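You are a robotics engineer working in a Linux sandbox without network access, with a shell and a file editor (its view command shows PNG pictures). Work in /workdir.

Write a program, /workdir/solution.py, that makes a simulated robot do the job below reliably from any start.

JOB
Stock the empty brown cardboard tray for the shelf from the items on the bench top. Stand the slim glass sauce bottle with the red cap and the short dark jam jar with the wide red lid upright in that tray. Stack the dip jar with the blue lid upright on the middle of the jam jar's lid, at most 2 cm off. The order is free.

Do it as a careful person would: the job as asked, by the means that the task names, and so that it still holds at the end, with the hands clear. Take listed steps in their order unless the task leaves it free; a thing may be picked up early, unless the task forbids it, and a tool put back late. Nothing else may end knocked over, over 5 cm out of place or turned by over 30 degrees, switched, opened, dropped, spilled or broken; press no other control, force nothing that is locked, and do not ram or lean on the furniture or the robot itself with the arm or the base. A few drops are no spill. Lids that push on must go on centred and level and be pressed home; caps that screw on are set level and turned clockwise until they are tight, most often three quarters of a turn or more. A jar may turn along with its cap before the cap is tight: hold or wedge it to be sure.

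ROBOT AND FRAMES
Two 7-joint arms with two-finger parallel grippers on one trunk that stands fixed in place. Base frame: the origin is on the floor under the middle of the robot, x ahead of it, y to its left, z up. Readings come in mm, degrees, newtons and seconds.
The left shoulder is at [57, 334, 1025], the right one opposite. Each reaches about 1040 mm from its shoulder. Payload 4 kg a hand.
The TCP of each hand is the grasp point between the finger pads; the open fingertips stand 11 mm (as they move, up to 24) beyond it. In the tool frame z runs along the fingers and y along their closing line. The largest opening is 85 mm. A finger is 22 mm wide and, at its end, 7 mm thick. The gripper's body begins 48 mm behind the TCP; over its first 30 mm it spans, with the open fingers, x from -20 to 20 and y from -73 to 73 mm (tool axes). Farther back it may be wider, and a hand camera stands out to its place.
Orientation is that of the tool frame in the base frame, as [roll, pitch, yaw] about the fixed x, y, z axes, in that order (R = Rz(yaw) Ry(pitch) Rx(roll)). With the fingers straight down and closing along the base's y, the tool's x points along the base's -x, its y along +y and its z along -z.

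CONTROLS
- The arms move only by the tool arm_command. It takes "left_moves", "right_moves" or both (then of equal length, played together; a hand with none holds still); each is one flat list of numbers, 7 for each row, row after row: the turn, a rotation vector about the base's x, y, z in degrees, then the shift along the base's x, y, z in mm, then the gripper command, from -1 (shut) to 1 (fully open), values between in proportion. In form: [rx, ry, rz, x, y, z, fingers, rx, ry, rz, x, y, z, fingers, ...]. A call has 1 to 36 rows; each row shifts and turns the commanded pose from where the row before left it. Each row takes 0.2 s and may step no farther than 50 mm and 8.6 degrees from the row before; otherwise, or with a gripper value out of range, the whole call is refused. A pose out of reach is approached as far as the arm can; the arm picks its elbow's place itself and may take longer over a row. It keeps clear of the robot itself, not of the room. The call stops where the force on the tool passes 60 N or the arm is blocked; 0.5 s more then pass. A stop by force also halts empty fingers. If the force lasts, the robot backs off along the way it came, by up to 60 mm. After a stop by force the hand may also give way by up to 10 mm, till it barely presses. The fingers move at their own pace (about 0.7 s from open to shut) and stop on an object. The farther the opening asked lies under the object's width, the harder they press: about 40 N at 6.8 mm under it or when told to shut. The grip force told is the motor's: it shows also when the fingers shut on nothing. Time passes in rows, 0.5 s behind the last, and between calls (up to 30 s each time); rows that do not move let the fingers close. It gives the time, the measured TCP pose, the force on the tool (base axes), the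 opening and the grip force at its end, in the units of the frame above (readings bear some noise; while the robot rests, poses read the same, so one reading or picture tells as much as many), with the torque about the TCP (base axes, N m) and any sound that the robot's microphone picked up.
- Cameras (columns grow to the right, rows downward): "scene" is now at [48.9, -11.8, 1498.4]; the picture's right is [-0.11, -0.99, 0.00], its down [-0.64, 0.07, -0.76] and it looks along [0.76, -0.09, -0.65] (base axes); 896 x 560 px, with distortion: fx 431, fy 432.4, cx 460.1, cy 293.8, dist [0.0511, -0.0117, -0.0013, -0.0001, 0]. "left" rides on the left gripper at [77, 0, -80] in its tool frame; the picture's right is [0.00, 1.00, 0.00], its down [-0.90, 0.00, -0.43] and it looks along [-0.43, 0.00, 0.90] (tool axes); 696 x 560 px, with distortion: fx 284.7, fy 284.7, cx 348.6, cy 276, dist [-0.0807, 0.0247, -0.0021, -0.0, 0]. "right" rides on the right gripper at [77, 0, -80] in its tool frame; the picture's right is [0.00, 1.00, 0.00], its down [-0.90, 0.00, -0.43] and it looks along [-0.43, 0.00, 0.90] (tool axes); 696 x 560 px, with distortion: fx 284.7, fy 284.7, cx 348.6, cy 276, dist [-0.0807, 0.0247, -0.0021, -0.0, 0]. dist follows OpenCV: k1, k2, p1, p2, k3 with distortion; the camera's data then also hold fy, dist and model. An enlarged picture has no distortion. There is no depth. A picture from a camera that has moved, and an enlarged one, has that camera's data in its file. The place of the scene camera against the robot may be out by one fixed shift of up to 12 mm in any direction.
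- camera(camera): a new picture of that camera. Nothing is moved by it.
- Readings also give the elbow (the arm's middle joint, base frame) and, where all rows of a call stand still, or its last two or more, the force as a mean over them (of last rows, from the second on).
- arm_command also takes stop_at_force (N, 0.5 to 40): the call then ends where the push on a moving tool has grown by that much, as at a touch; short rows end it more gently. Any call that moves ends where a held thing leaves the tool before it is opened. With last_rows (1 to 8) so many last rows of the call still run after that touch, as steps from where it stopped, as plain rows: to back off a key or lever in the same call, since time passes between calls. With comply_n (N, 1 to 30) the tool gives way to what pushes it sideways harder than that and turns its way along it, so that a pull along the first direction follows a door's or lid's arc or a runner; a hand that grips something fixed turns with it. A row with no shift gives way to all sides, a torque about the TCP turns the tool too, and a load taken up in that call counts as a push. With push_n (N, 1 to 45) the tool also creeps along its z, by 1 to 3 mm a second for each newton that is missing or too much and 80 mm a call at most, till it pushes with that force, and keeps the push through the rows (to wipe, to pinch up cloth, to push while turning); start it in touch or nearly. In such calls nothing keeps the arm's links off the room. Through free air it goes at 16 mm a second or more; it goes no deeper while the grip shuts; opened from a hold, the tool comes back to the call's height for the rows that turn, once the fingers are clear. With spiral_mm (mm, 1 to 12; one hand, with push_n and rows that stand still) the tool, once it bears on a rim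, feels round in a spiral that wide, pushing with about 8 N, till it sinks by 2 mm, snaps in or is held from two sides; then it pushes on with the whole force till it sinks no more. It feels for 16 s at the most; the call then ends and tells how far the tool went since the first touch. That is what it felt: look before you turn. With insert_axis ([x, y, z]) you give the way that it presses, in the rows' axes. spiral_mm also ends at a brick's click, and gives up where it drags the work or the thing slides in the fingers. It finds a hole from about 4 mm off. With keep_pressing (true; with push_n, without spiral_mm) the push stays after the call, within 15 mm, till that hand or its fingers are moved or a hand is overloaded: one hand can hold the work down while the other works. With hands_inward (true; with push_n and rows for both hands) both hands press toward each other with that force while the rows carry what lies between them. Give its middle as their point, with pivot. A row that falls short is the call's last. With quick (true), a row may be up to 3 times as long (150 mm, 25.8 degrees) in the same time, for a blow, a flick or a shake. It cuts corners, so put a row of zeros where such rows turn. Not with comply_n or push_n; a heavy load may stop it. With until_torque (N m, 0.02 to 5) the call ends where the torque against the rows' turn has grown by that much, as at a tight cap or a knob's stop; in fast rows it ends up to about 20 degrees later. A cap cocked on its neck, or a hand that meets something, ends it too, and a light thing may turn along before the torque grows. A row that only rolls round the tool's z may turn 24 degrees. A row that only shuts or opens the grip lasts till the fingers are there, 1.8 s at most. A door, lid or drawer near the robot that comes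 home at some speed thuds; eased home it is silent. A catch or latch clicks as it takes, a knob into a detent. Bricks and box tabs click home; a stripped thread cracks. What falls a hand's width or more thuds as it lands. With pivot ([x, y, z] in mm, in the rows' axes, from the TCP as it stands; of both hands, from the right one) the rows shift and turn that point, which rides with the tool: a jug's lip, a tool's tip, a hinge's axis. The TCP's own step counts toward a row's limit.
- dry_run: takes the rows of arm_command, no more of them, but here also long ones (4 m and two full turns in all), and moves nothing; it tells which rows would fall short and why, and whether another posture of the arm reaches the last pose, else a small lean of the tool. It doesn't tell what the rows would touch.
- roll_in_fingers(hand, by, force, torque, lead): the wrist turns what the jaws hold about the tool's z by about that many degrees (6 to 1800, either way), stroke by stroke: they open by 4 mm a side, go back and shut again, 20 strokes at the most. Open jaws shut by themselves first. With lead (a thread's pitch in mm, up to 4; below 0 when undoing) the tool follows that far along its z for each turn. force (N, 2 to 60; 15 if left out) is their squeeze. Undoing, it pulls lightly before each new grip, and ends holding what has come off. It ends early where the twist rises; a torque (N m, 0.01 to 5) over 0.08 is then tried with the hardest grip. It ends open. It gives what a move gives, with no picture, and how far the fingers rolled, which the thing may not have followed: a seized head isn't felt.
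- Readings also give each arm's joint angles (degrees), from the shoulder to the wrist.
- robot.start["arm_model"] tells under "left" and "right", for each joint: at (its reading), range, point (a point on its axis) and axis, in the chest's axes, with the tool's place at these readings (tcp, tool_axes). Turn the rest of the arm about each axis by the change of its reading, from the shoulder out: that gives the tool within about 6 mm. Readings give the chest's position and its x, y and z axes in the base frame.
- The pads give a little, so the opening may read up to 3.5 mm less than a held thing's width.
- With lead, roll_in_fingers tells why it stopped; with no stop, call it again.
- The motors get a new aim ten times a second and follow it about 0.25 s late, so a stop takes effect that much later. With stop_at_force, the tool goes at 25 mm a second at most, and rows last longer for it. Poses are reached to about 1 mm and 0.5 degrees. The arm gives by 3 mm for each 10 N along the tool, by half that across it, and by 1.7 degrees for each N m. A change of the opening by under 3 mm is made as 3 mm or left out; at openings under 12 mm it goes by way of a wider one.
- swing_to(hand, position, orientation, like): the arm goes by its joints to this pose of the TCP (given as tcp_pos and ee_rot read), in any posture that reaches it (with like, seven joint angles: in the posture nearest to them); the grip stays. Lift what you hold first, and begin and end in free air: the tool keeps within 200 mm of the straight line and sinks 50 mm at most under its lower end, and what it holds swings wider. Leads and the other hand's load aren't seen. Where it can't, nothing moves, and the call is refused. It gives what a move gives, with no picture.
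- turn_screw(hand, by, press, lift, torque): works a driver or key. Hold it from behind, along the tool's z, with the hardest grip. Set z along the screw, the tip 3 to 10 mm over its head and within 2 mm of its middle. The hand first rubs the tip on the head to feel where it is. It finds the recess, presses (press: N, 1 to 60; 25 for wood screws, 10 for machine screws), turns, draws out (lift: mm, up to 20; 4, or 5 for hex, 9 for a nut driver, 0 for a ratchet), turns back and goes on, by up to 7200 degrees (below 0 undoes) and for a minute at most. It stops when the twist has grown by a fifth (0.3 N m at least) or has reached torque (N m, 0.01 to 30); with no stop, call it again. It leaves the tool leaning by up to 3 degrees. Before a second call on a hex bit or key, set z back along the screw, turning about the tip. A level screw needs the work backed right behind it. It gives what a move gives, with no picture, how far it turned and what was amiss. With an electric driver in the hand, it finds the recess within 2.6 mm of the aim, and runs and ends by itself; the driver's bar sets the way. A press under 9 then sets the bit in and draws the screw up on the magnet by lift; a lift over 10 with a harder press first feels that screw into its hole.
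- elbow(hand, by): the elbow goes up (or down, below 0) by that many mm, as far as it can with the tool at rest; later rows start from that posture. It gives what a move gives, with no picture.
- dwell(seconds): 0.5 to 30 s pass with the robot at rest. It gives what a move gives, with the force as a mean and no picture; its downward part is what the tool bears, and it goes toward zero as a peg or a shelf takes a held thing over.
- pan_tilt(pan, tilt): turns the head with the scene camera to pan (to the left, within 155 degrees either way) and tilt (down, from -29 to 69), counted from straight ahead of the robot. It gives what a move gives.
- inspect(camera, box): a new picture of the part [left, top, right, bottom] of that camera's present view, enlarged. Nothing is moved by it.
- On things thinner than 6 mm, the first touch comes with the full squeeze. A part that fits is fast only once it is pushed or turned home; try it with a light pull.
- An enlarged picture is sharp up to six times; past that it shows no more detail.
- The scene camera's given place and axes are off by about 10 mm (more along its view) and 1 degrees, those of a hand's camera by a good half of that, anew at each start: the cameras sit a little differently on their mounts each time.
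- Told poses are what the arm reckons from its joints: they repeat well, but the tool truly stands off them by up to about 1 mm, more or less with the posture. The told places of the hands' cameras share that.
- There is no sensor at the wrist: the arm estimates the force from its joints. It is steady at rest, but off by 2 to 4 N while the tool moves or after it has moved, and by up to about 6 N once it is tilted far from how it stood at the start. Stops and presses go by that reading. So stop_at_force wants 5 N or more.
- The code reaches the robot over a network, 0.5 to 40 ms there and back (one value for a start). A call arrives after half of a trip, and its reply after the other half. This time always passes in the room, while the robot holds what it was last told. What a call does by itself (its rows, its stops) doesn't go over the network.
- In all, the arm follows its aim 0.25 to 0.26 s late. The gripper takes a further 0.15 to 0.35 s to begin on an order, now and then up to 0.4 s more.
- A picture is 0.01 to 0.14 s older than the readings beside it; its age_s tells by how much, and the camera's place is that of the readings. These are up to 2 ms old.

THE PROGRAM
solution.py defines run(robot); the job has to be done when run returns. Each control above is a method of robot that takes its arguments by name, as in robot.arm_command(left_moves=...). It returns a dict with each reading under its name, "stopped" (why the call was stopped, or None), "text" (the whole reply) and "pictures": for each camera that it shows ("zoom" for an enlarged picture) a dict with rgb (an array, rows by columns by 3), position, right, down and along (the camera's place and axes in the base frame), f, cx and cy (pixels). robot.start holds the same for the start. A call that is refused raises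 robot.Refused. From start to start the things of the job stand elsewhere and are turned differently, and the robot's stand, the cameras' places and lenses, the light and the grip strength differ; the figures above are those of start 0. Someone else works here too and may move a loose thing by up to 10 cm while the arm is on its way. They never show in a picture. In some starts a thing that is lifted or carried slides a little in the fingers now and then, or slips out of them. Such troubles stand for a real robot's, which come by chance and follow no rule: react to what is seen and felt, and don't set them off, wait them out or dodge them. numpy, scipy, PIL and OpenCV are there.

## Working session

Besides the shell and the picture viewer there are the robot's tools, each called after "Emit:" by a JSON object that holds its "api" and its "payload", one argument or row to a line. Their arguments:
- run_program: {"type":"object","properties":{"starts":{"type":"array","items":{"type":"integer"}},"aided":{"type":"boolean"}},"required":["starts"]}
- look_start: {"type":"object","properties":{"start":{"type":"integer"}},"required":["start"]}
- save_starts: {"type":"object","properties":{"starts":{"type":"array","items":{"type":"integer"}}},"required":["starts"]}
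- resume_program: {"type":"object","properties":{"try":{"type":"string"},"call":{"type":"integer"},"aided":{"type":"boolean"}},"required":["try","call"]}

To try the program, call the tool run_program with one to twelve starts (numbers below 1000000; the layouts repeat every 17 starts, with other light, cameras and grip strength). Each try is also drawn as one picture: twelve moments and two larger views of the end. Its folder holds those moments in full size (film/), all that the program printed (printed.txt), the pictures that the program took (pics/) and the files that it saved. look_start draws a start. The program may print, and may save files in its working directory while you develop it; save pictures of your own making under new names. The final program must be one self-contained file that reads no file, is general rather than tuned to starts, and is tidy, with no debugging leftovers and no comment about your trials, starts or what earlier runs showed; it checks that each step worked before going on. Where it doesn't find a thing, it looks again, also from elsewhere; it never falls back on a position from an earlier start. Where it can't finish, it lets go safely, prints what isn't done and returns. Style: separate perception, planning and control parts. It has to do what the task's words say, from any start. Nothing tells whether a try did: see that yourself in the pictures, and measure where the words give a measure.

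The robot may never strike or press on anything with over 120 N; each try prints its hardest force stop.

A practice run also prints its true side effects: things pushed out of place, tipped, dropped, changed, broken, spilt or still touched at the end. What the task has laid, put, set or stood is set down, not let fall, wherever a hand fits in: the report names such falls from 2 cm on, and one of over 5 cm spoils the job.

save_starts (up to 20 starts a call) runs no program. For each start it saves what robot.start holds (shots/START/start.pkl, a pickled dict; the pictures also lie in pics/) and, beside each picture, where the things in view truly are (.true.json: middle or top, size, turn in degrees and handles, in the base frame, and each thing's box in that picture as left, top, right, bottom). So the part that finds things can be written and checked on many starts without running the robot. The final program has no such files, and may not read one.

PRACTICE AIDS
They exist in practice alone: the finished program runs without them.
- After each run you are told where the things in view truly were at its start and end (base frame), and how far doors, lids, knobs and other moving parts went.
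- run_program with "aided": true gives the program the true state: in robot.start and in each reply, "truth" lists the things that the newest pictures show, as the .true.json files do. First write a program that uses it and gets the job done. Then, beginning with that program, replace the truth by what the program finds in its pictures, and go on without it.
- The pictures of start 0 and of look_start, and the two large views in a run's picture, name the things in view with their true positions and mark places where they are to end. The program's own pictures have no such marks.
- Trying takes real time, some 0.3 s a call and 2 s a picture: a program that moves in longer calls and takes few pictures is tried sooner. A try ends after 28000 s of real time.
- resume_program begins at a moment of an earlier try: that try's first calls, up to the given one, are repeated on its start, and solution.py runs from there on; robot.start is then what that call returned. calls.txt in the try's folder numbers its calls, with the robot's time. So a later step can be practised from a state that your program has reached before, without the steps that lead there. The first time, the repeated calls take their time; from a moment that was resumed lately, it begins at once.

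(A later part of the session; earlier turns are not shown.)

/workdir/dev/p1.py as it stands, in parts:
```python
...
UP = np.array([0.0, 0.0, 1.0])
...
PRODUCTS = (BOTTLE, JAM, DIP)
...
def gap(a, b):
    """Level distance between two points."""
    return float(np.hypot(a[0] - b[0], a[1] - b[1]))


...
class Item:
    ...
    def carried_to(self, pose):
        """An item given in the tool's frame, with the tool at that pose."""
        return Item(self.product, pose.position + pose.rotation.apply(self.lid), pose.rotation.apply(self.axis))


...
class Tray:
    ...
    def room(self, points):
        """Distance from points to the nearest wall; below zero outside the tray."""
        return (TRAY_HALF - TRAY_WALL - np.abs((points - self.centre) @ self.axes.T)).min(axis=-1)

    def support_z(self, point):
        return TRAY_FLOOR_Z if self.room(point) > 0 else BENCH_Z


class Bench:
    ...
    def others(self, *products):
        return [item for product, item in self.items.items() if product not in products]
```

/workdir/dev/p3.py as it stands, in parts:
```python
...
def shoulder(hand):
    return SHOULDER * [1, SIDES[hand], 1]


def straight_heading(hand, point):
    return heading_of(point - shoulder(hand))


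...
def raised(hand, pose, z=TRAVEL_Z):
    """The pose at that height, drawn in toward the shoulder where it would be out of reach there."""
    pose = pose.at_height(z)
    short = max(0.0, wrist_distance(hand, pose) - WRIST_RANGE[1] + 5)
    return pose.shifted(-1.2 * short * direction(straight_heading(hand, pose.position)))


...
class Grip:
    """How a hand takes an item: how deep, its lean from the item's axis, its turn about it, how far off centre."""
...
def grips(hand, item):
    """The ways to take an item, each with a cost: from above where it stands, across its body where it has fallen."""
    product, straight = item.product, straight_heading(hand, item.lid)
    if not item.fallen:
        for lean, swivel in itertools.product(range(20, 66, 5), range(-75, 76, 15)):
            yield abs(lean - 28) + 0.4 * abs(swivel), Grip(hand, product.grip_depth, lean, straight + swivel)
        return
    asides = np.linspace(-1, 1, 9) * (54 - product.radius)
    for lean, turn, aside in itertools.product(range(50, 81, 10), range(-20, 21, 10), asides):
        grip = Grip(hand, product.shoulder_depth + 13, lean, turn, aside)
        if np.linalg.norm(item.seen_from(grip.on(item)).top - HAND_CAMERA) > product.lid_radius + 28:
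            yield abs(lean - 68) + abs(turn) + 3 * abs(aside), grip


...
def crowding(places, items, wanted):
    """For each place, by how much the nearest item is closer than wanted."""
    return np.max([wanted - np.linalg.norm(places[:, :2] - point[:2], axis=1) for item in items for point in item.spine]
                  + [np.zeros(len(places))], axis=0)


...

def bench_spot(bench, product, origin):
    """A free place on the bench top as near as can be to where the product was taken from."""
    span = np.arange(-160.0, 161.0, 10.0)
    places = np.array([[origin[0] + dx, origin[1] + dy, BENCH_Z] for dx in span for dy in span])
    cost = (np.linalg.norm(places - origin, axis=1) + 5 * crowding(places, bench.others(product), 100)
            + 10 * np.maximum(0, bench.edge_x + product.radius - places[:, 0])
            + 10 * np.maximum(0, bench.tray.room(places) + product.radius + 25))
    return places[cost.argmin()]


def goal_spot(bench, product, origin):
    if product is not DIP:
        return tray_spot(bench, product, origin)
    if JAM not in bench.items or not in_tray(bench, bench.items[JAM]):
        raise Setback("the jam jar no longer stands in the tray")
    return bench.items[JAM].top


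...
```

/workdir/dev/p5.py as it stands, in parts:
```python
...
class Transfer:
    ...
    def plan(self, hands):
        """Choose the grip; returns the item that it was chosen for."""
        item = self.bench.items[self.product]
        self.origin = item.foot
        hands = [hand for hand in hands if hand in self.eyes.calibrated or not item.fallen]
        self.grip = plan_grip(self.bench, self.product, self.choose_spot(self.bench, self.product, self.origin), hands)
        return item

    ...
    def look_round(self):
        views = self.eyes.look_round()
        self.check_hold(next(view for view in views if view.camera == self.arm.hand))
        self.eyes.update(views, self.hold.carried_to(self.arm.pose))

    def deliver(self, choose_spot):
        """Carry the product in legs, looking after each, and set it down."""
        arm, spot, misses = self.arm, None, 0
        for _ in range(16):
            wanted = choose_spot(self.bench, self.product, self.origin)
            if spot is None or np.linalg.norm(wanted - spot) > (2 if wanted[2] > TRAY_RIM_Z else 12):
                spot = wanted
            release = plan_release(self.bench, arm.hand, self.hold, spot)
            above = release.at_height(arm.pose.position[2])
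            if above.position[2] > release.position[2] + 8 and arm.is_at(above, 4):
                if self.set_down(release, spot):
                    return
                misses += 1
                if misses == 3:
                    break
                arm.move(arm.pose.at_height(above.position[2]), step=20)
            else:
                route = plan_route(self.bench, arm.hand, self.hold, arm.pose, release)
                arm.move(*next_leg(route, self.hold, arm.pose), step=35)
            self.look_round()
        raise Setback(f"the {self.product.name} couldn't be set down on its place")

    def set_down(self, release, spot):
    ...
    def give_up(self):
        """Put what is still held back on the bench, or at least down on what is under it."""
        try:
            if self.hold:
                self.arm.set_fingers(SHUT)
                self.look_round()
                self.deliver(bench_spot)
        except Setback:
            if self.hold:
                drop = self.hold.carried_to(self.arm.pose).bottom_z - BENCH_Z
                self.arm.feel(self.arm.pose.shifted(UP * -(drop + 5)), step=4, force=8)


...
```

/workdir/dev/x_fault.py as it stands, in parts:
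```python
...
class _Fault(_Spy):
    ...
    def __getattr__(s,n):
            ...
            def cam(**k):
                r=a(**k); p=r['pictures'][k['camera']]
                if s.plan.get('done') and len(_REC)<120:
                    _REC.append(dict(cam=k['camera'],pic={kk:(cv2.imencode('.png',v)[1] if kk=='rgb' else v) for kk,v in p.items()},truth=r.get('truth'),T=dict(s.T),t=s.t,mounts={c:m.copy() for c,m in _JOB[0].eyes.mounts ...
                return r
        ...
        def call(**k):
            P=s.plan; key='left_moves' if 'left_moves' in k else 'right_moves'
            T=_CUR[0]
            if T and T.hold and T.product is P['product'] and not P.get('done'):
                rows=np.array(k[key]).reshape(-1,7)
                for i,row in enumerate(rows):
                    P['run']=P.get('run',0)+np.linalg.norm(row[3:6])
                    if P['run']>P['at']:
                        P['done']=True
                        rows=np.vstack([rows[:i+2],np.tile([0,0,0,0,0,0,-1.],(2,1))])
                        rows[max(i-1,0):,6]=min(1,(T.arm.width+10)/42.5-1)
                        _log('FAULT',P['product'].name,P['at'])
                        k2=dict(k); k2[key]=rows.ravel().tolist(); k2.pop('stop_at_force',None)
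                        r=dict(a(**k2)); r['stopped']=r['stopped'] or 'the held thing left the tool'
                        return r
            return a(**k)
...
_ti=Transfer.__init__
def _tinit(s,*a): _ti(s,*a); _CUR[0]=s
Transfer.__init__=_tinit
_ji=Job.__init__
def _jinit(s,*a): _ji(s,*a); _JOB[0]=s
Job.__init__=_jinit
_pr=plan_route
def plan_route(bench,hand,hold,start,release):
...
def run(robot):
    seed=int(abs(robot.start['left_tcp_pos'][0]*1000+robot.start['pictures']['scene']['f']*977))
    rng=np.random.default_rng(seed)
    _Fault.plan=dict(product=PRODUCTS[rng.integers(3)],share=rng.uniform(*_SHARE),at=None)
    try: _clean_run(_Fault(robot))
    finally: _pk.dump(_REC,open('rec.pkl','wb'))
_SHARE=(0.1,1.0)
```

```bash
cd /workdir/runs; for s in 101 105; do echo == $s; grep -v "see\|cal " 010_start$s/log.txt | grep -B5 -A3 "SETBACK\|FAULT" | cut -c1-215 | sed 's/ T\[.*//' | head -52; done; for s in 100 102 103 104 106 107; do echo == $s;  grep -v "see\|cal " 010_start$s/log.txt | grep -A5 "FAULT" | cut -c1-215 | sed 's/ T\[.*//'; done
```

```text
== 101
  10.0 withdraw.rest.swing          r [509, -420, 1090] w85.2 g0 F-2.5   B[622, -189, 857] D[564, -301, 810] J[570, 287, 809]
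  15.1 try_move.play.call           l [628, -184, 1040] w85.2 g0 F-2.4   B[622, -189, 857] D[564, -301, 810] J[570, 287, 809]
  17.2 try_move.play.call           l [617, -183, 1047] w85.2 g0 F-3.1   B[622, -189, 857] D[564, -301, 810] J[570, 287, 809]
  19.5 try_move.play.call           l [617, -182, 1047] w85.2 g0 F-2.5   B[622, -189, 857] D[564, -301, 810] J[570, 287, 809]
  21.4 try_move.play.call           l [616, -181, 1046] w85.2 g0 F-1.1  ['left hand out of reach, approached as far as the arm can: row 6 (row 6: joint 4 at its end (1 is at the should'] B[622, -189, 857] D[564, -30
SETBACK the left arm stopped short: out of reach
  26.1 try_move.play.call           l [510, 420, 1090] w85.2 g0 F-3.4   B[622, -189, 857] D[564, -301, 810] J[570, 287, 809]
  30.6 try_move.play.call           l [617, -182, 1040] w85.2 g0 F-1.3   B[622, -189, 857] D[564, -301, 810] J[570, 287, 809]
  31.9 try_move.play.call           l [619, -182, 1047] w85.2 g0 F-1.8   B[622, -189, 857] D[564, -301, 810] J[570, 287, 809]
  34.3 try_move.play.call           l [618, -182, 1047] w85.2 g0 F-1.4   B[622, -189, 857] D[564, -301, 810] J[570, 287, 809]
  36.4 try_move.play.call           l [617, -181, 1046] w85.2 g0 F-1.8  ['left hand out of reach, approached as far as the arm can: row 6 (row 6: joint 4 at its end (1 is at the should'] B[622, -189, 857] D[564, -30
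SETBACK the left arm stopped short: out of reach
  40.9 try_move.play.call           l [510, 421, 1090] w85.2 g0 F-2.3   B[622, -189, 857] D[564, -301, 810] J[570, 287, 809]
  43.7 try_move.play.call           l [563, 291, 1040] w85.2 g0 F-1.2   B[622, -189, 857] D[564, -301, 810] J[570, 287, 809]
  45.2 try_move.play.call           l [563, 290, 951] w85.2 g0 F-1.3   B[622, -189, 857] D[564, -301, 810] J[570, 287, 809]
--
  55.6 try_move.play.call           l [570, 288, 900] w85.2 g0 F-2.8   B[622, -189, 857] D[564, -301, 810] J[570, 287, 809]
  59.6 feel.play.call               l [570, 287, 830] w85.2 g0 F-1.3   B[622, -189, 857] D[564, -301, 810] J[570, 287, 809]
  61.8 set_fingers.play.call        l [570, 287, 830] w70.7 g23 F-1.4   B[622, -189, 857] D[564, -301, 810] J[570, 287, 809]
  62.8 try_move.play.call           l [569, 287, 857] w70.7 g23 F-4.9   B[622, -189, 857] D[564, -301, 810] J[570, 287, 836]
       hold jam jar slid [0.4, -0.0, -0.6] turn 0.0 foot [569.1, 287.4, 786.4]
FAULT jam jar 258
  66.6 try_move.play.call           l [654, 51, 891] w80.8 g0 F-0.9   B[622, -189, 857] D[564, -301, 810] J[643, 82, 813]
SETBACK the left arm stopped short: the held thing left the tool
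  68.3 set_fingers.play.call        l [654, 50, 893] w0.0 g15 F0.6   B[622, -189, 857] D[564, -301, 810] J[641, 77, 815]/6
SETBACK the jam jar slipped out of the fingers
  69.9 set_fingers.play.call        l [654, 50, 891] w85.2 g0 F-2.4   B[622, -189, 857] D[564, -301, 810] J[643, 82, 813]
  71.8 try_move.play.call           l [654, 51, 1040] w85.2 g0 F-3.0   B[622, -189, 857] D[564, -301, 810] J[643, 82, 813]
  74.3 try_move.play.call           l [509, 420, 1090] w85.2 g0 F-3.2   B[622, -189, 857] D[564, -301, 810] J[643, 82, 813]
  77.8 try_move.play.call           l [640, 79, 1040] w85.2 g0 F-2.7   B[622, -189, 857] D[564, -301, 810] J[643, 82, 813]
  79.9 try_move.play.call           l [643, 83, 905] w85.2 g0 F-2.4   B[622, -189, 857] D[564, -301, 810] J[643, 82, 813]
  83.9 feel.play.call               l [643, 82, 835] w85.2 g0 F-2.4   B[622, -189, 857] D[564, -301, 810] J[643, 82, 813]
  85.9 set_fingers.play.call        l [642, 82, 835] w70.4 g23 F-3.1   B[622, -189, 857] D[564, -301, 810] J[643, 82, 813]
  87.2 try_move.play.call           l [643, 82, 893] w50.3 g2 F-0.3 STOP stopped in row 3 (left hand): the held thing left the tool; the commanded pose is now the measured o  B[622, -189, 857] D[564, -301, 810] J[64
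SETBACK the left arm stopped short: stopped in row 3 (left hand): the held thing left the tool; the commanded pose is now the measured one
  87.8 set_fingers.play.call        l [643, 82, 892] w0.0 g18 F-1.2   B[622, -189, 857] D[564, -301, 810] J[644, 82, 813]
SETBACK the jam jar slipped out of the fingers
  89.6 set_fingers.play.call        l [643, 82, 892] w85.2 g0 F-1.2   B[622, -189, 857] D[564, -301, 810] J[644, 82, 813]
  91.5 try_move.play.call           l [643, 82, 1040] w85.2 g0 F-0.8   B[622, -189, 857] D[564, -301, 810] J[644, 82, 813]
  94.0 try_move.play.call           l [511, 421, 1089] w85.2 g0 F-2.7   B[622, -189, 857] D[564, -301, 810] J[644, 82, 813]
== 105
  17.5 withdraw.rest.swing          r [510, -420, 1090] w85.2 g0 F-0.9   B[644, -180, 857] D[659, -284, 810] J[682, 328, 809]
  22.6 try_move.play.call           l [643, -179, 1041] w85.2 g0 F1.0   B[644, -180, 857] D[659, -284, 810] J[682, 328, 809]
  24.7 try_move.play.call           l [643, -177, 1046] w85.2 g0 F2.1   B[644, -180, 857] D[659, -284, 810] J[682, 328, 809]
  27.0 try_move.play.call           l [644, -176, 1047] w85.2 g0 F0.7   B[644, -180, 857] D[659, -284, 810] J[682, 328, 809]
  28.8 try_move.play.call           l [642, -175, 1047] w85.2 g0 F0.5  ['left hand out of reach, approached as far as the arm can: row 5 (row 5: joint 4 at its end (1 is at the should'] B[644, -180, 857] D[659, -284
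SETBACK the left arm stopped short: out of reach
  33.3 try_move.play.call           l [510, 420, 1089] w85.2 g0 F2.0   B[644, -180, 857] D[659, -284, 810] J[682, 328, 809]
  37.8 try_move.play.call           l [643, -176, 1040] w85.2 g0 F3.4   B[644, -180, 857] D[659, -284, 810] J[682, 328, 809]
  39.0 try_move.play.call           l [643, -177, 1047] w85.2 g0 F1.9   B[644, -180, 857] D[659, -284, 810] J[682, 328, 809]
  41.3 try_move.play.call           l [643, -177, 1047] w85.2 g0 F0.6   B[644, -180, 857] D[659, -284, 810] J[682, 328, 809]
  43.2 try_move.play.call           l [641, -175, 1046] w85.2 g0 F1.2  ['left hand out of reach, approached as far as the arm can: row 5 (row 5: joint 4 at its end (1 is at the should'] B[644, -180, 857] D[659, -284
SETBACK the left arm stopped short: out of reach
  47.7 try_move.play.call           l [510, 420, 1089] w85.2 g0 F0.9   B[644, -180, 857] D[659, -284, 810] J[682, 328, 809]
  50.5 try_move.play.call           l [685, 330, 1041] w85.2 g0 F0.8   B[644, -180, 857] D[659, -284, 810] J[682, 328, 809]
  52.0 try_move.play.call           l [679, 331, 951] w85.2 g0 F1.1   B[644, -180, 857] D[659, -284, 810] J[682, 328, 809]
--
 131.9 try_move.play.call           l [642, -179, 998] w85.2 g0 F1.6   B[644, -180, 857] D[618, 86, 915] J[618, 85, 813]
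 135.0 feel.play.call               l [642, -180, 946] w85.2 g0 F1.9   B[644, -180, 857] D[618, 86, 915] J[618, 85, 813]
 136.9 set_fingers.play.call        l [642, -179, 947] w28.8 g39 F1.8   B[644, -180, 857] D[618, 86, 915] J[618, 85, 813]
 138.0 try_move.play.call           l [643, -180, 974] w28.8 g39 F-0.6   B[644, -181, 883] D[618, 86, 915] J[618, 85, 813]
       hold sauce bottle slid [-0.1, 0.1, -0.3] turn -0.7 foot [643.3, -179.2, 786.6]
FAULT sauce bottle 67
 140.1 try_move.play.call           l [655, -110, 992] w38.4 g0 F0.9   B[657, -138, 857]/1 D[618, 86, 915] J[618, 85, 813]
SETBACK the left arm stopped short: the held thing left the tool
 141.6 set_fingers.play.call        l [655, -110, 992] w0.0 g31 F0.9   B[657, -136, 857] D[618, 86, 915] J[618, 85, 813]
SETBACK the sauce bottle slipped out of the fingers
 143.7 set_fingers.play.call        l [655, -110, 992] w85.2 g0 F1.0   B[657, -136, 857] D[618, 86, 915] J[618, 85, 813]
 145.0 try_move.play.call           l [655, -111, 1040] w85.2 g0 F0.3   B[657, -136, 857] D[618, 86, 915] J[618, 85, 813]
 148.4 try_move.play.call           l [510, 420, 1091] w85.2 g0 F1.9   B[657, -136, 857] D[618, 86, 915] J[618, 85, 813]
== 100
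FAULT sauce bottle 268
  42.0 try_move.play.call           r [710, -227, 972] w38.4 g0 F-0.5   B[706, -250, 858]/16 D[582, -418, 810] J[729, 343, 809]
SETBACK the right arm stopped short: the held thing left the tool
  43.3 set_fingers.play.call        r [710, -227, 973] w29.2 g25 F0.0   B[706, -252, 858]/15 D[582, -418, 810] J[729, 343, 809]
       hold sauce bottle slid [-6.1, -0.9, -35.6] turn -2.3 foot [702.9, -228.9, 751.5]
  44.6 try_move.play.call           r [709, -227, 1009] w28.3 g24 F-2.2   B[704, -247, 891]/12 D[582, -418, 810] J[729, 343, 809]
== 102
FAULT sauce bottle 177
  38.2 try_move.play.call           l [654, -15, 1007] w38.4 g0 F0.6  ['heard: thud'] B[576, 58, 788]/90 D[713, -261, 810] J[654, 337, 809]
SETBACK the left arm stopped short: the held thing left the tool
  39.6 set_fingers.play.call        l [654, -15, 1007] w0.0 g19 F0.7   B[573, 58, 788]/90 D[713, -261, 810] J[654, 337, 809]
SETBACK the sauce bottle slipped out of the fingers
  41.5 set_fingers.play.call        l [654, -15, 1007] w84.8 g0 F0.7   B[573, 58, 788]/90 D[713, -261, 810] J[654, 337, 809]
== 103
FAULT dip jar 212
 112.1 try_move.play.call           r [633, -103, 892] w72.5 g0 F2.5   B[760, -26, 861] D[625, -171, 810] J[693, 109, 813]
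SETBACK the right arm stopped short: the held thing left the tool
 114.0 set_fingers.play.call        r [633, -103, 892] w0.0 g22 F1.6   B[760, -26, 861] D[625, -171, 810] J[693, 109, 813]
SETBACK the dip jar slipped out of the fingers
 115.8 set_fingers.play.call        r [633, -103, 893] w84.8 g0 F1.6   B[760, -26, 861] D[625, -171, 810] J[693, 109, 813]
== 104
FAULT dip jar 304
 110.2 try_move.play.call           l [623, 24, 916] w72.3 g0 F-0.9   B[749, 64, 861] D[625, -22, 810] J[629, 147, 813]
SETBACK the left arm stopped short: the held thing left the tool
 111.8 set_fingers.play.call        l [623, 24, 916] w0.0 g21 F-1.5   B[749, 64, 861] D[625, -22, 810] J[629, 147, 813]
SETBACK the dip jar slipped out of the fingers
 113.4 set_fingers.play.call        l [623, 24, 916] w85.1 g0 F-1.6   B[749, 64, 861] D[625, -22, 810] J[629, 147, 813]
== 106
FAULT dip jar 220
 110.3 try_move.play.call           r [613, -169, 893] w73.7 g0 F-0.1   B[720, -131, 861] D[611, -250, 815]/25 J[650, -1, 813]
SETBACK the right arm stopped short: the held thing left the tool
 111.8 set_fingers.play.call        r [614, -169, 893] w0.0 g26 F0.3   B[720, -131, 861] D[611, -250, 815]/25 J[650, -1, 813]
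SETBACK the dip jar slipped out of the fingers
 113.6 set_fingers.play.call        r [614, -169, 893] w84.7 g0 F0.3   B[720, -131, 861] D[611, -250, 815]/25 J[650, -1, 813]
== 107
FAULT jam jar 259
  80.6 try_move.play.call           l [626, 111, 892] w80.9 g0 F1.9   B[684, -105, 861] D[635, -371, 810] J[659, 174, 809]
SETBACK the left arm stopped short: the held thing left the tool
  82.4 set_fingers.play.call        l [626, 111, 892] w0.0 g12 F1.8   B[684, -105, 861] D[635, -371, 810] J[659, 174, 809]
SETBACK the jam jar slipped out of the fingers
  84.2 set_fingers.play.call        l [626, 111, 892] w84.8 g0 F1.8   B[684, -105, 861] D[635, -371, 810] J[659, 174, 809]
```

```bash
cd /workdir/runs; for s in 100 102 106; do echo == $s;  grep -v "see\|cal " 010_start$s/log.txt | grep -A24 "FAULT" | cut -c1-235 | sed 's/ T\[.*//; s/.play.call *//; s/stopped in row.*commanded//'| tail -20; done
```

```text
== 100
  44.6 try_mover [709, -227, 1009] w28.3 g24 F-2.2   B[704, -247, 891]/12 D[582, -418, 810] J[729, 343, 809]
       hold sauce bottle slid [-6.6, -0.9, -35.3] turn -3.4 foot [701.8, -228.4, 787.1]
  48.1 try_mover [687, -493, 1007] w28.3 g24 F-1.4   B[675, -509, 889]/12 D[582, -418, 810] J[729, 343, 809]
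       hold sauce bottle slid [-6.4, 1.5, -35.2] turn -3.1 foot [680.4, -491.8, 785.1]
  49.9 feelr [686, -493, 991] w28.3 g24 F-2.6   B[674, -509, 874]/12 D[582, -418, 810] J[729, 343, 809]
  52.8 feelr [686, -493, 976] w28.3 g24 F0.4 STOP   B[674, -509, 858]/12 D[582, -418, 810] J[729, 343, 809]
       hold sauce bottle slid [-6.8, 1.6, -35.8] turn -2.7 foot [678.0, -491.5, 753.6]
  53.9 try_mover [686, -493, 1006] w28.3 g24 F-2.2   B[673, -509, 889]/12 D[582, -418, 810] J[729, 343, 809]
       hold sauce bottle slid [-6.7, 1.6, -35.6] turn -2.8 foot [677.6, -490.9, 784.2]
  55.5 feelr [686, -492, 992] w28.3 g24 F-2.1   B[674, -509, 875]/11 D[582, -418, 810] J[729, 343, 809]
  58.4 feelr [687, -492, 976] w28.3 g24 F1.0 STOP   B[674, -509, 858]/12 D[582, -418, 810] J[729, 343, 809]
       hold sauce bottle slid [-6.6, 1.6, -35.1] turn -3.3 foot [679.8, -490.8, 754.3]
  59.9 set_fingersr [686, -493, 976] w85.2 g0 F-0.3  ['heard: thud'] B[649, -420, 784]/90 D[582, -418, 810] J[729, 343, 809]
  61.2 try_mover [686, -493, 1001] w85.2 g0 F-2.4   B[653, -421, 784]/90 D[574, -415, 810] J[729, 343, 809]
  62.7 try_mover [686, -493, 1040] w85.2 g0 F0.6   B[653, -422, 784]/90 D[574, -415, 810] J[729, 343, 809]
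  64.7 try_mover [510, -420, 1090] w85.2 g0 F-0.8   B[653, -422, 784]/90 D[574, -415, 810] J[729, 343, 809]
  68.1 try_mover [659, -406, 1039] w85.2 g0 F-1.2   B[653, -422, 784]/90 D[574, -415, 810] J[729, 343, 809]
  70.6 try_mover [659, -407, 849] w85.2 g0 F0.3   B[653, -422, 784]/90 D[574, -415, 810] J[729, 343, 809]
  73.9 feelr [659, -407, 790] w85.2 g0 F0.4   B[653, -422, 784]/90 D[574, -415, 810] J[729, 343, 809]
  76.3 set_fingersr [659, -407, 790] w46.8 g24 F-1.6   B[653, -422, 783]/90 D[574, -415, 810] J[729, 343, 809]
== 102
  41.5 set_fingersl [654, -15, 1007] w84.8 g0 F0.7   B[573, 58, 788]/90 D[713, -261, 810] J[654, 337, 809]
  42.9 try_movel [654, -16, 1040] w84.8 g0 F-0.7   B[573, 58, 788]/90 D[713, -261, 810] J[654, 337, 809]
  45.9 try_movel [510, 420, 1090] w84.8 g0 F0.0   B[573, 58, 788]/90 D[713, -261, 810] J[654, 337, 809]
  51.8 try_movel [572, 74, 1041] w84.8 g0 F0.5   B[573, 58, 788]/90 D[713, -261, 810] J[654, 337, 809]
  54.6 try_movel [572, 73, 852] w84.8 g0 F1.0   B[573, 58, 788]/90 D[713, -261, 810] J[654, 337, 809]
  58.1 feell [572, 73, 795] w84.8 g0 F1.5   B[573, 58, 788]/90 D[713, -261, 810] J[654, 337, 809]
  60.6 set_fingersl [572, 73, 795] w46.8 g27 F4.0   B[572, 57, 787]/90 D[713, -261, 810] J[654, 337, 809]
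  61.9 try_movel [572, 74, 852] w46.8 g27 F-1.7   B[572, 58, 844]/90 D[713, -261, 810] J[654, 337, 809]
       hold sauce bottle slid [-0.0, 0.1, 0.1] turn -0.1 foot [575.9, -38.0, 845.4]
  70.3 try_movel [645, -11, 933] w46.8 g26 F-1.6   B[651, -15, 918]/2 D[713, -261, 810] J[654, 337, 809]
  71.3 try_movel [647, -13, 932] w46.8 g27 F-2.1   B[654, -18, 917]/1 D[713, -261, 810] J[654, 337, 809]
       hold sauce bottle slid [-0.2, 0.1, -0.1] turn -0.1 foot [653.6, -16.4, 820.3]
  74.3 feell [648, -11, 886] w46.8 g27 F0.2   B[656, -15, 871]/1 D[713, -261, 810] J[654, 337, 809]
  76.9 feell [649, -11, 875] w46.8 g26 F0.4 STOP    B[656, -16, 861] D[713, -261, 810] J[654, 337, 809]
       hold sauce bottle slid [0.6, -0.4, 0.3] turn -0.7 foot [656.0, -15.2, 764.0]
  78.3 set_fingersl [648, -11, 875] w85.3 g0 F-0.4   B[656, -17, 861] D[713, -261, 810] J[654, 337, 809]
  80.9 try_movel [628, 1, 1011] w85.3 g0 F-0.2   B[656, -16, 861] D[713, -261, 810] J[654, 337, 809]
  82.2 try_movel [628, 1, 1040] w85.3 g0 F-0.9   B[656, -16, 861] D[713, -261, 810] J[654, 337, 809]
  85.0 try_movel [510, 420, 1090] w85.3 g0 F-0.6   B[656, -16, 861] D[713, -261, 810] J[654, 337, 809]
  88.3 try_movel [653, 339, 1040] w85.3 g0 F-1.3   B[656, -16, 861] D[713, -261, 810] J[654, 337, 809]
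== 106
 111.8 set_fingersr [614, -169, 893] w0.0 g26 F0.3   B[720, -131, 861] D[611, -250, 815]/25 J[650, -1, 813]
SETBACK the dip jar slipped out of the fingers
 113.6 set_fingersr [614, -169, 893] w84.7 g0 F0.3   B[720, -131, 861] D[611, -250, 815]/25 J[650, -1, 813]
 115.5 try_mover [613, -169, 1040] w84.7 g0 F0.3   B[720, -131, 861] D[611, -250, 815]/25 J[650, -1, 813]
 117.7 try_mover [510, -421, 1090] w84.7 g0 F1.2   B[720, -131, 861] D[611, -250, 815]/25 J[650, -1, 813]
 122.6 try_movel [614, -260, 1040] w85.1 g0 F-2.7   B[720, -131, 861] D[611, -250, 815]/25 J[650, -1, 813]
 124.8 try_movel [614, -259, 917] w85.1 g0 F-1.6   B[720, -131, 861] D[611, -250, 815]/25 J[650, -1, 813]
 129.1 feell [614, -259, 836] w85.1 g0 F-2.5   B[720, -131, 861] D[611, -250, 815]/25 J[650, -1, 813]
 131.3 set_fingersl [615, -259, 837] w63.6 g34 F-0.3   B[720, -131, 861] D[612, -250, 815]/25 J[650, -1, 813]
 132.6 try_movel [614, -259, 900] w62.7 g33 F-3.3   B[720, -131, 861] D[611, -251, 877]/25 J[650, -1, 813]
       hold dip jar slid [0.2, -0.6, -0.1] turn 0.3 foot [605.1, -231.0, 833.0]
 136.3 try_movel [648, 0, 954] w62.0 g30 F-4.4   B[720, -131, 861] D[651, -1, 930] J[650, -1, 813]
       hold dip jar slid [2.4, -1.3, 0.2] turn 0.0 foot [651.6, -1.3, 881.5]
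 137.7 feell [645, 1, 948] w62.0 g30 F-3.9   B[720, -131, 861] D[648, -1, 923]/1 J[650, -1, 813]
 139.9 feell [645, 0, 940] w62.0 g31 F-2.3 STOP  p  B[720, -131, 861] D[648, -1, 915] J[650, -1, 813]
       hold dip jar slid [2.2, -1.2, -0.1] turn 0.2 foot [648.3, -1.2, 866.8]
 141.1 set_fingersl [645, 0, 940] w85.1 g0 F-3.1   B[720, -131, 861] D[647, -1, 915] J[650, -1, 813]
 143.0 try_movel [624, 13, 1020] w85.1 g0 F-3.8   B[720, -131, 861] D[647, -1, 915] J[650, -1, 813]
 144.3 try_movel [625, 12, 1040] w85.1 g0 F-4.9   B[720, -131, 861] D[647, -1, 915] J[650, -1, 813]
 147.0 try_movel [510, 420, 1090] w85.1 g0 F-2.0   B[720, -131, 861] D[647, -1, 915] J[650, -1, 813]
```

View /workdir/runs/010_start102/film.png

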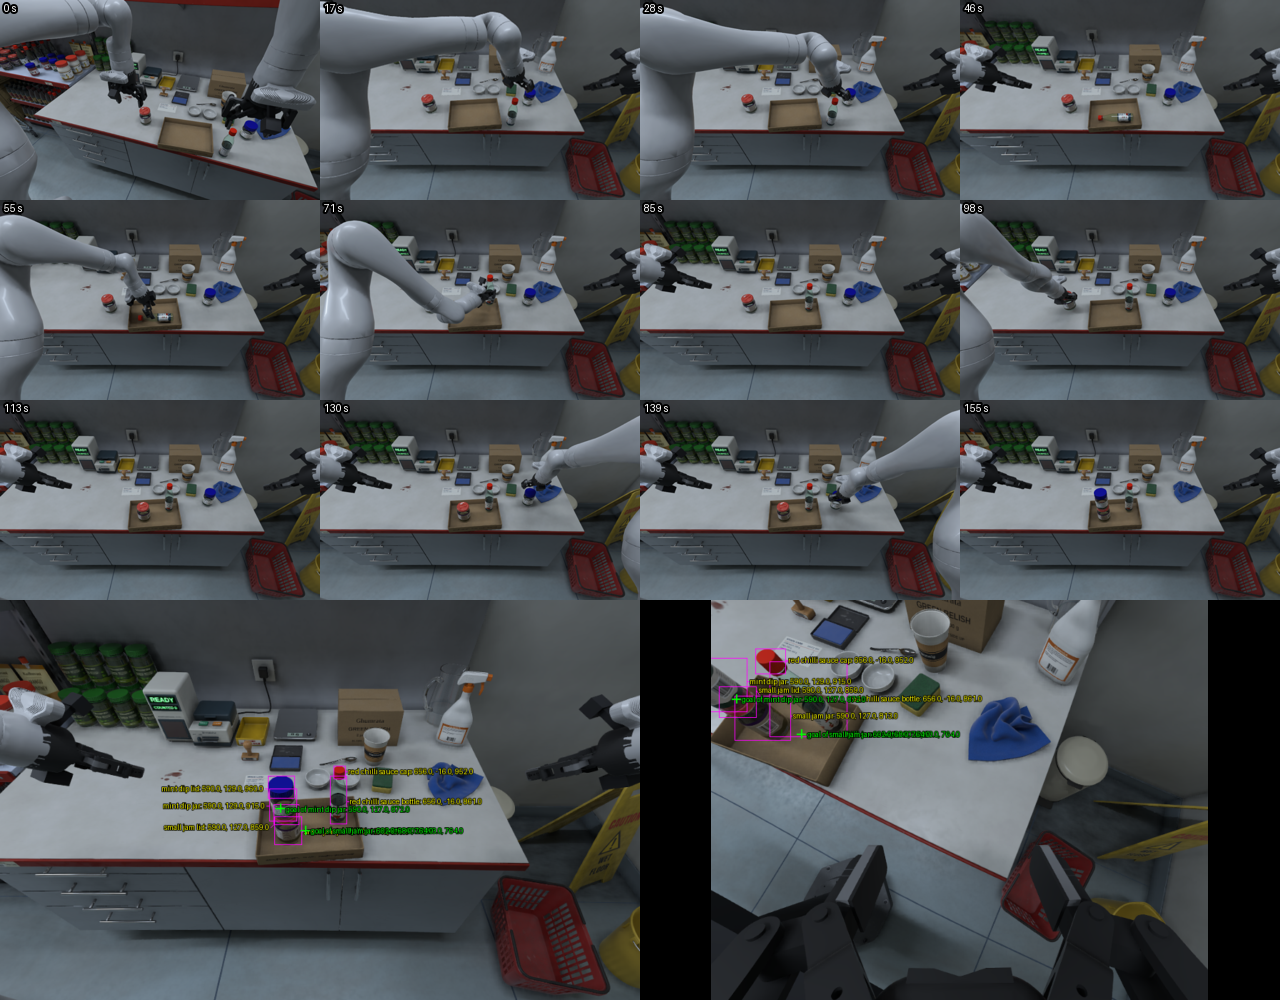

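```bash
cd /workdir/dev; python3 - <<'E'
s=open('p3.py').read()
s=s.replace("WRIST_RANGE[1] + 5)","WRIST_RANGE[1] + 15)")
s=s.replace('''    product, straight = item.product, straight_heading(hand, item.lid)
    if not item.fallen:
        for lean, swivel in itertools.product(range(20, 66, 5), range(-75, 76, 15)):
            yield abs(lean - 28) + 0.4 * abs(swivel), Grip(hand, product.grip_depth, lean, straight + swivel)
        return
''','''    product, straight = item.product, straight_heading(hand, item.lid)
    stretch = 0.1 * gap(item.lid, shoulder(hand))
    if not item.fallen:
        for lean, swivel in itertools.product(range(20, 66, 5), range(-75, 76, 15)):
            yield stretch + abs(lean - 28) + 0.4 * abs(swivel), Grip(hand, product.grip_depth, lean, straight + swivel)
        return
''')
s=s.replace("yield abs(lean - 68) + abs(turn)","yield stretch + abs(lean - 68) + abs(turn)")
a=s.index('def bench_spot'); b=s.index('def goal_spot')
s=s[:a]+'''def free_spot(bench, product, origin):
    """A free place, on the bench top or in the tray, as near to the origin as can be."""
    span = np.arange(-160.0, 161.0, 10.0)
    places = np.array([[origin[0] + dx, origin[1] + dy, 0.0] for dx in span for dy in span])
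    cost = (np.linalg.norm(places[:, :2] - origin[:2], axis=1) + 5 * crowding(places, bench.others(product), 110)
            + 10 * np.maximum(0, bench.edge_x + product.radius + 15 - places[:, 0])
            + 10 * np.maximum(0, product.radius + 25 - np.abs(bench.tray.room(places))))
    place = places[cost.argmin()]
    return place + UP * bench.tray.support_z(place)


'''+s[b:]
open('p3.py','w').write(s)
s=open('p5.py').read()
s=s.replace("bench_spot","free_spot")
s=s.replace('''                self.look_round()
                self.deliver(free_spot)''','''                self.look_round()
                self.origin = self.hold.carried_to(self.arm.pose).foot
                self.deliver(free_spot)''')
s=s.replace("Put what is still held back on the bench, or at least down on what is under it.","Stand what is still held on the nearest free place, or at least lower it onto what is under it.")
open('p5.py','w').write(s)

s=open('x_fault.py').read()
s=s.replace("if s.plan.get('done') and len(_REC)<120:","if any(t.get('tilt',0)>5 for t in r.get('truth',[]) if t['name'] in _TN) and not (_CUR[0] and _CUR[0].hold) and len(_REC)<150:")
s=s.replace("rows[max(i-1,0):,6]=","rows[:min(i+1,2),5]=np.minimum(rows[:min(i+1,2),5]+_EXTRA/2,32)\n                        rows[max(i-1,0):,6]=")
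s=s.replace("def _tinit(s,*a): _ti(s,*a); _CUR[0]=s","""def _tinit(s,*a):
    _ti(s,*a); _CUR[0]=s
    _Fault.plan=dict(product=None)
    if not s.bench.items[s.product].fallen and _N[0]<_MAXF and _N[1].count(s.product)<2 and _RNG[0].random()<_PROB:
        _N[0]+=1; _N[1].append(s.product); _Fault.plan=dict(product=s.product,share=_RNG[0].uniform(*_SHARE),at=None)
_N=[0,[]]; _RNG=[None]""")
s=s.replace("""    rng=np.random.default_rng(seed)
    _Fault.plan=dict(product=PRODUCTS[rng.integers(3)],share=rng.uniform(*_SHARE),at=None)
""","""    _RNG[0]=np.random.default_rng(seed); _Fault.plan=dict(product=None)
""")
s=s.replace("_SHARE=(0.1,1.0)","_SHARE=(0.3,1.0); _EXTRA=30; _MAXF=4; _PROB=0.6")
open('x_fault.py','w').write(s)
E
sed -i 's/who=\[f.name for f in _tb.extract_stack() if f.filename==__file__ or .solution. in f.filename\]\[-4:-1\]/who=[f.name for f in _tb.extract_stack() if (f.filename==__file__ or "solution" in f.filename) and f.name not in ("call","play","try_move","move")][-2:]/' dbg.py; grep -n "who=" dbg.py; cat x_fault.py x_truthfallen.py > x_ft.py; ./build.sh x_ft.py
```

```text
22:                who=[f.name for f in _tb.extract_stack() if (f.filename==__file__ or "solution" in f.filename) and f.name not in ("call","play","try_move","move")][-2:]
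1214 clean.py
```

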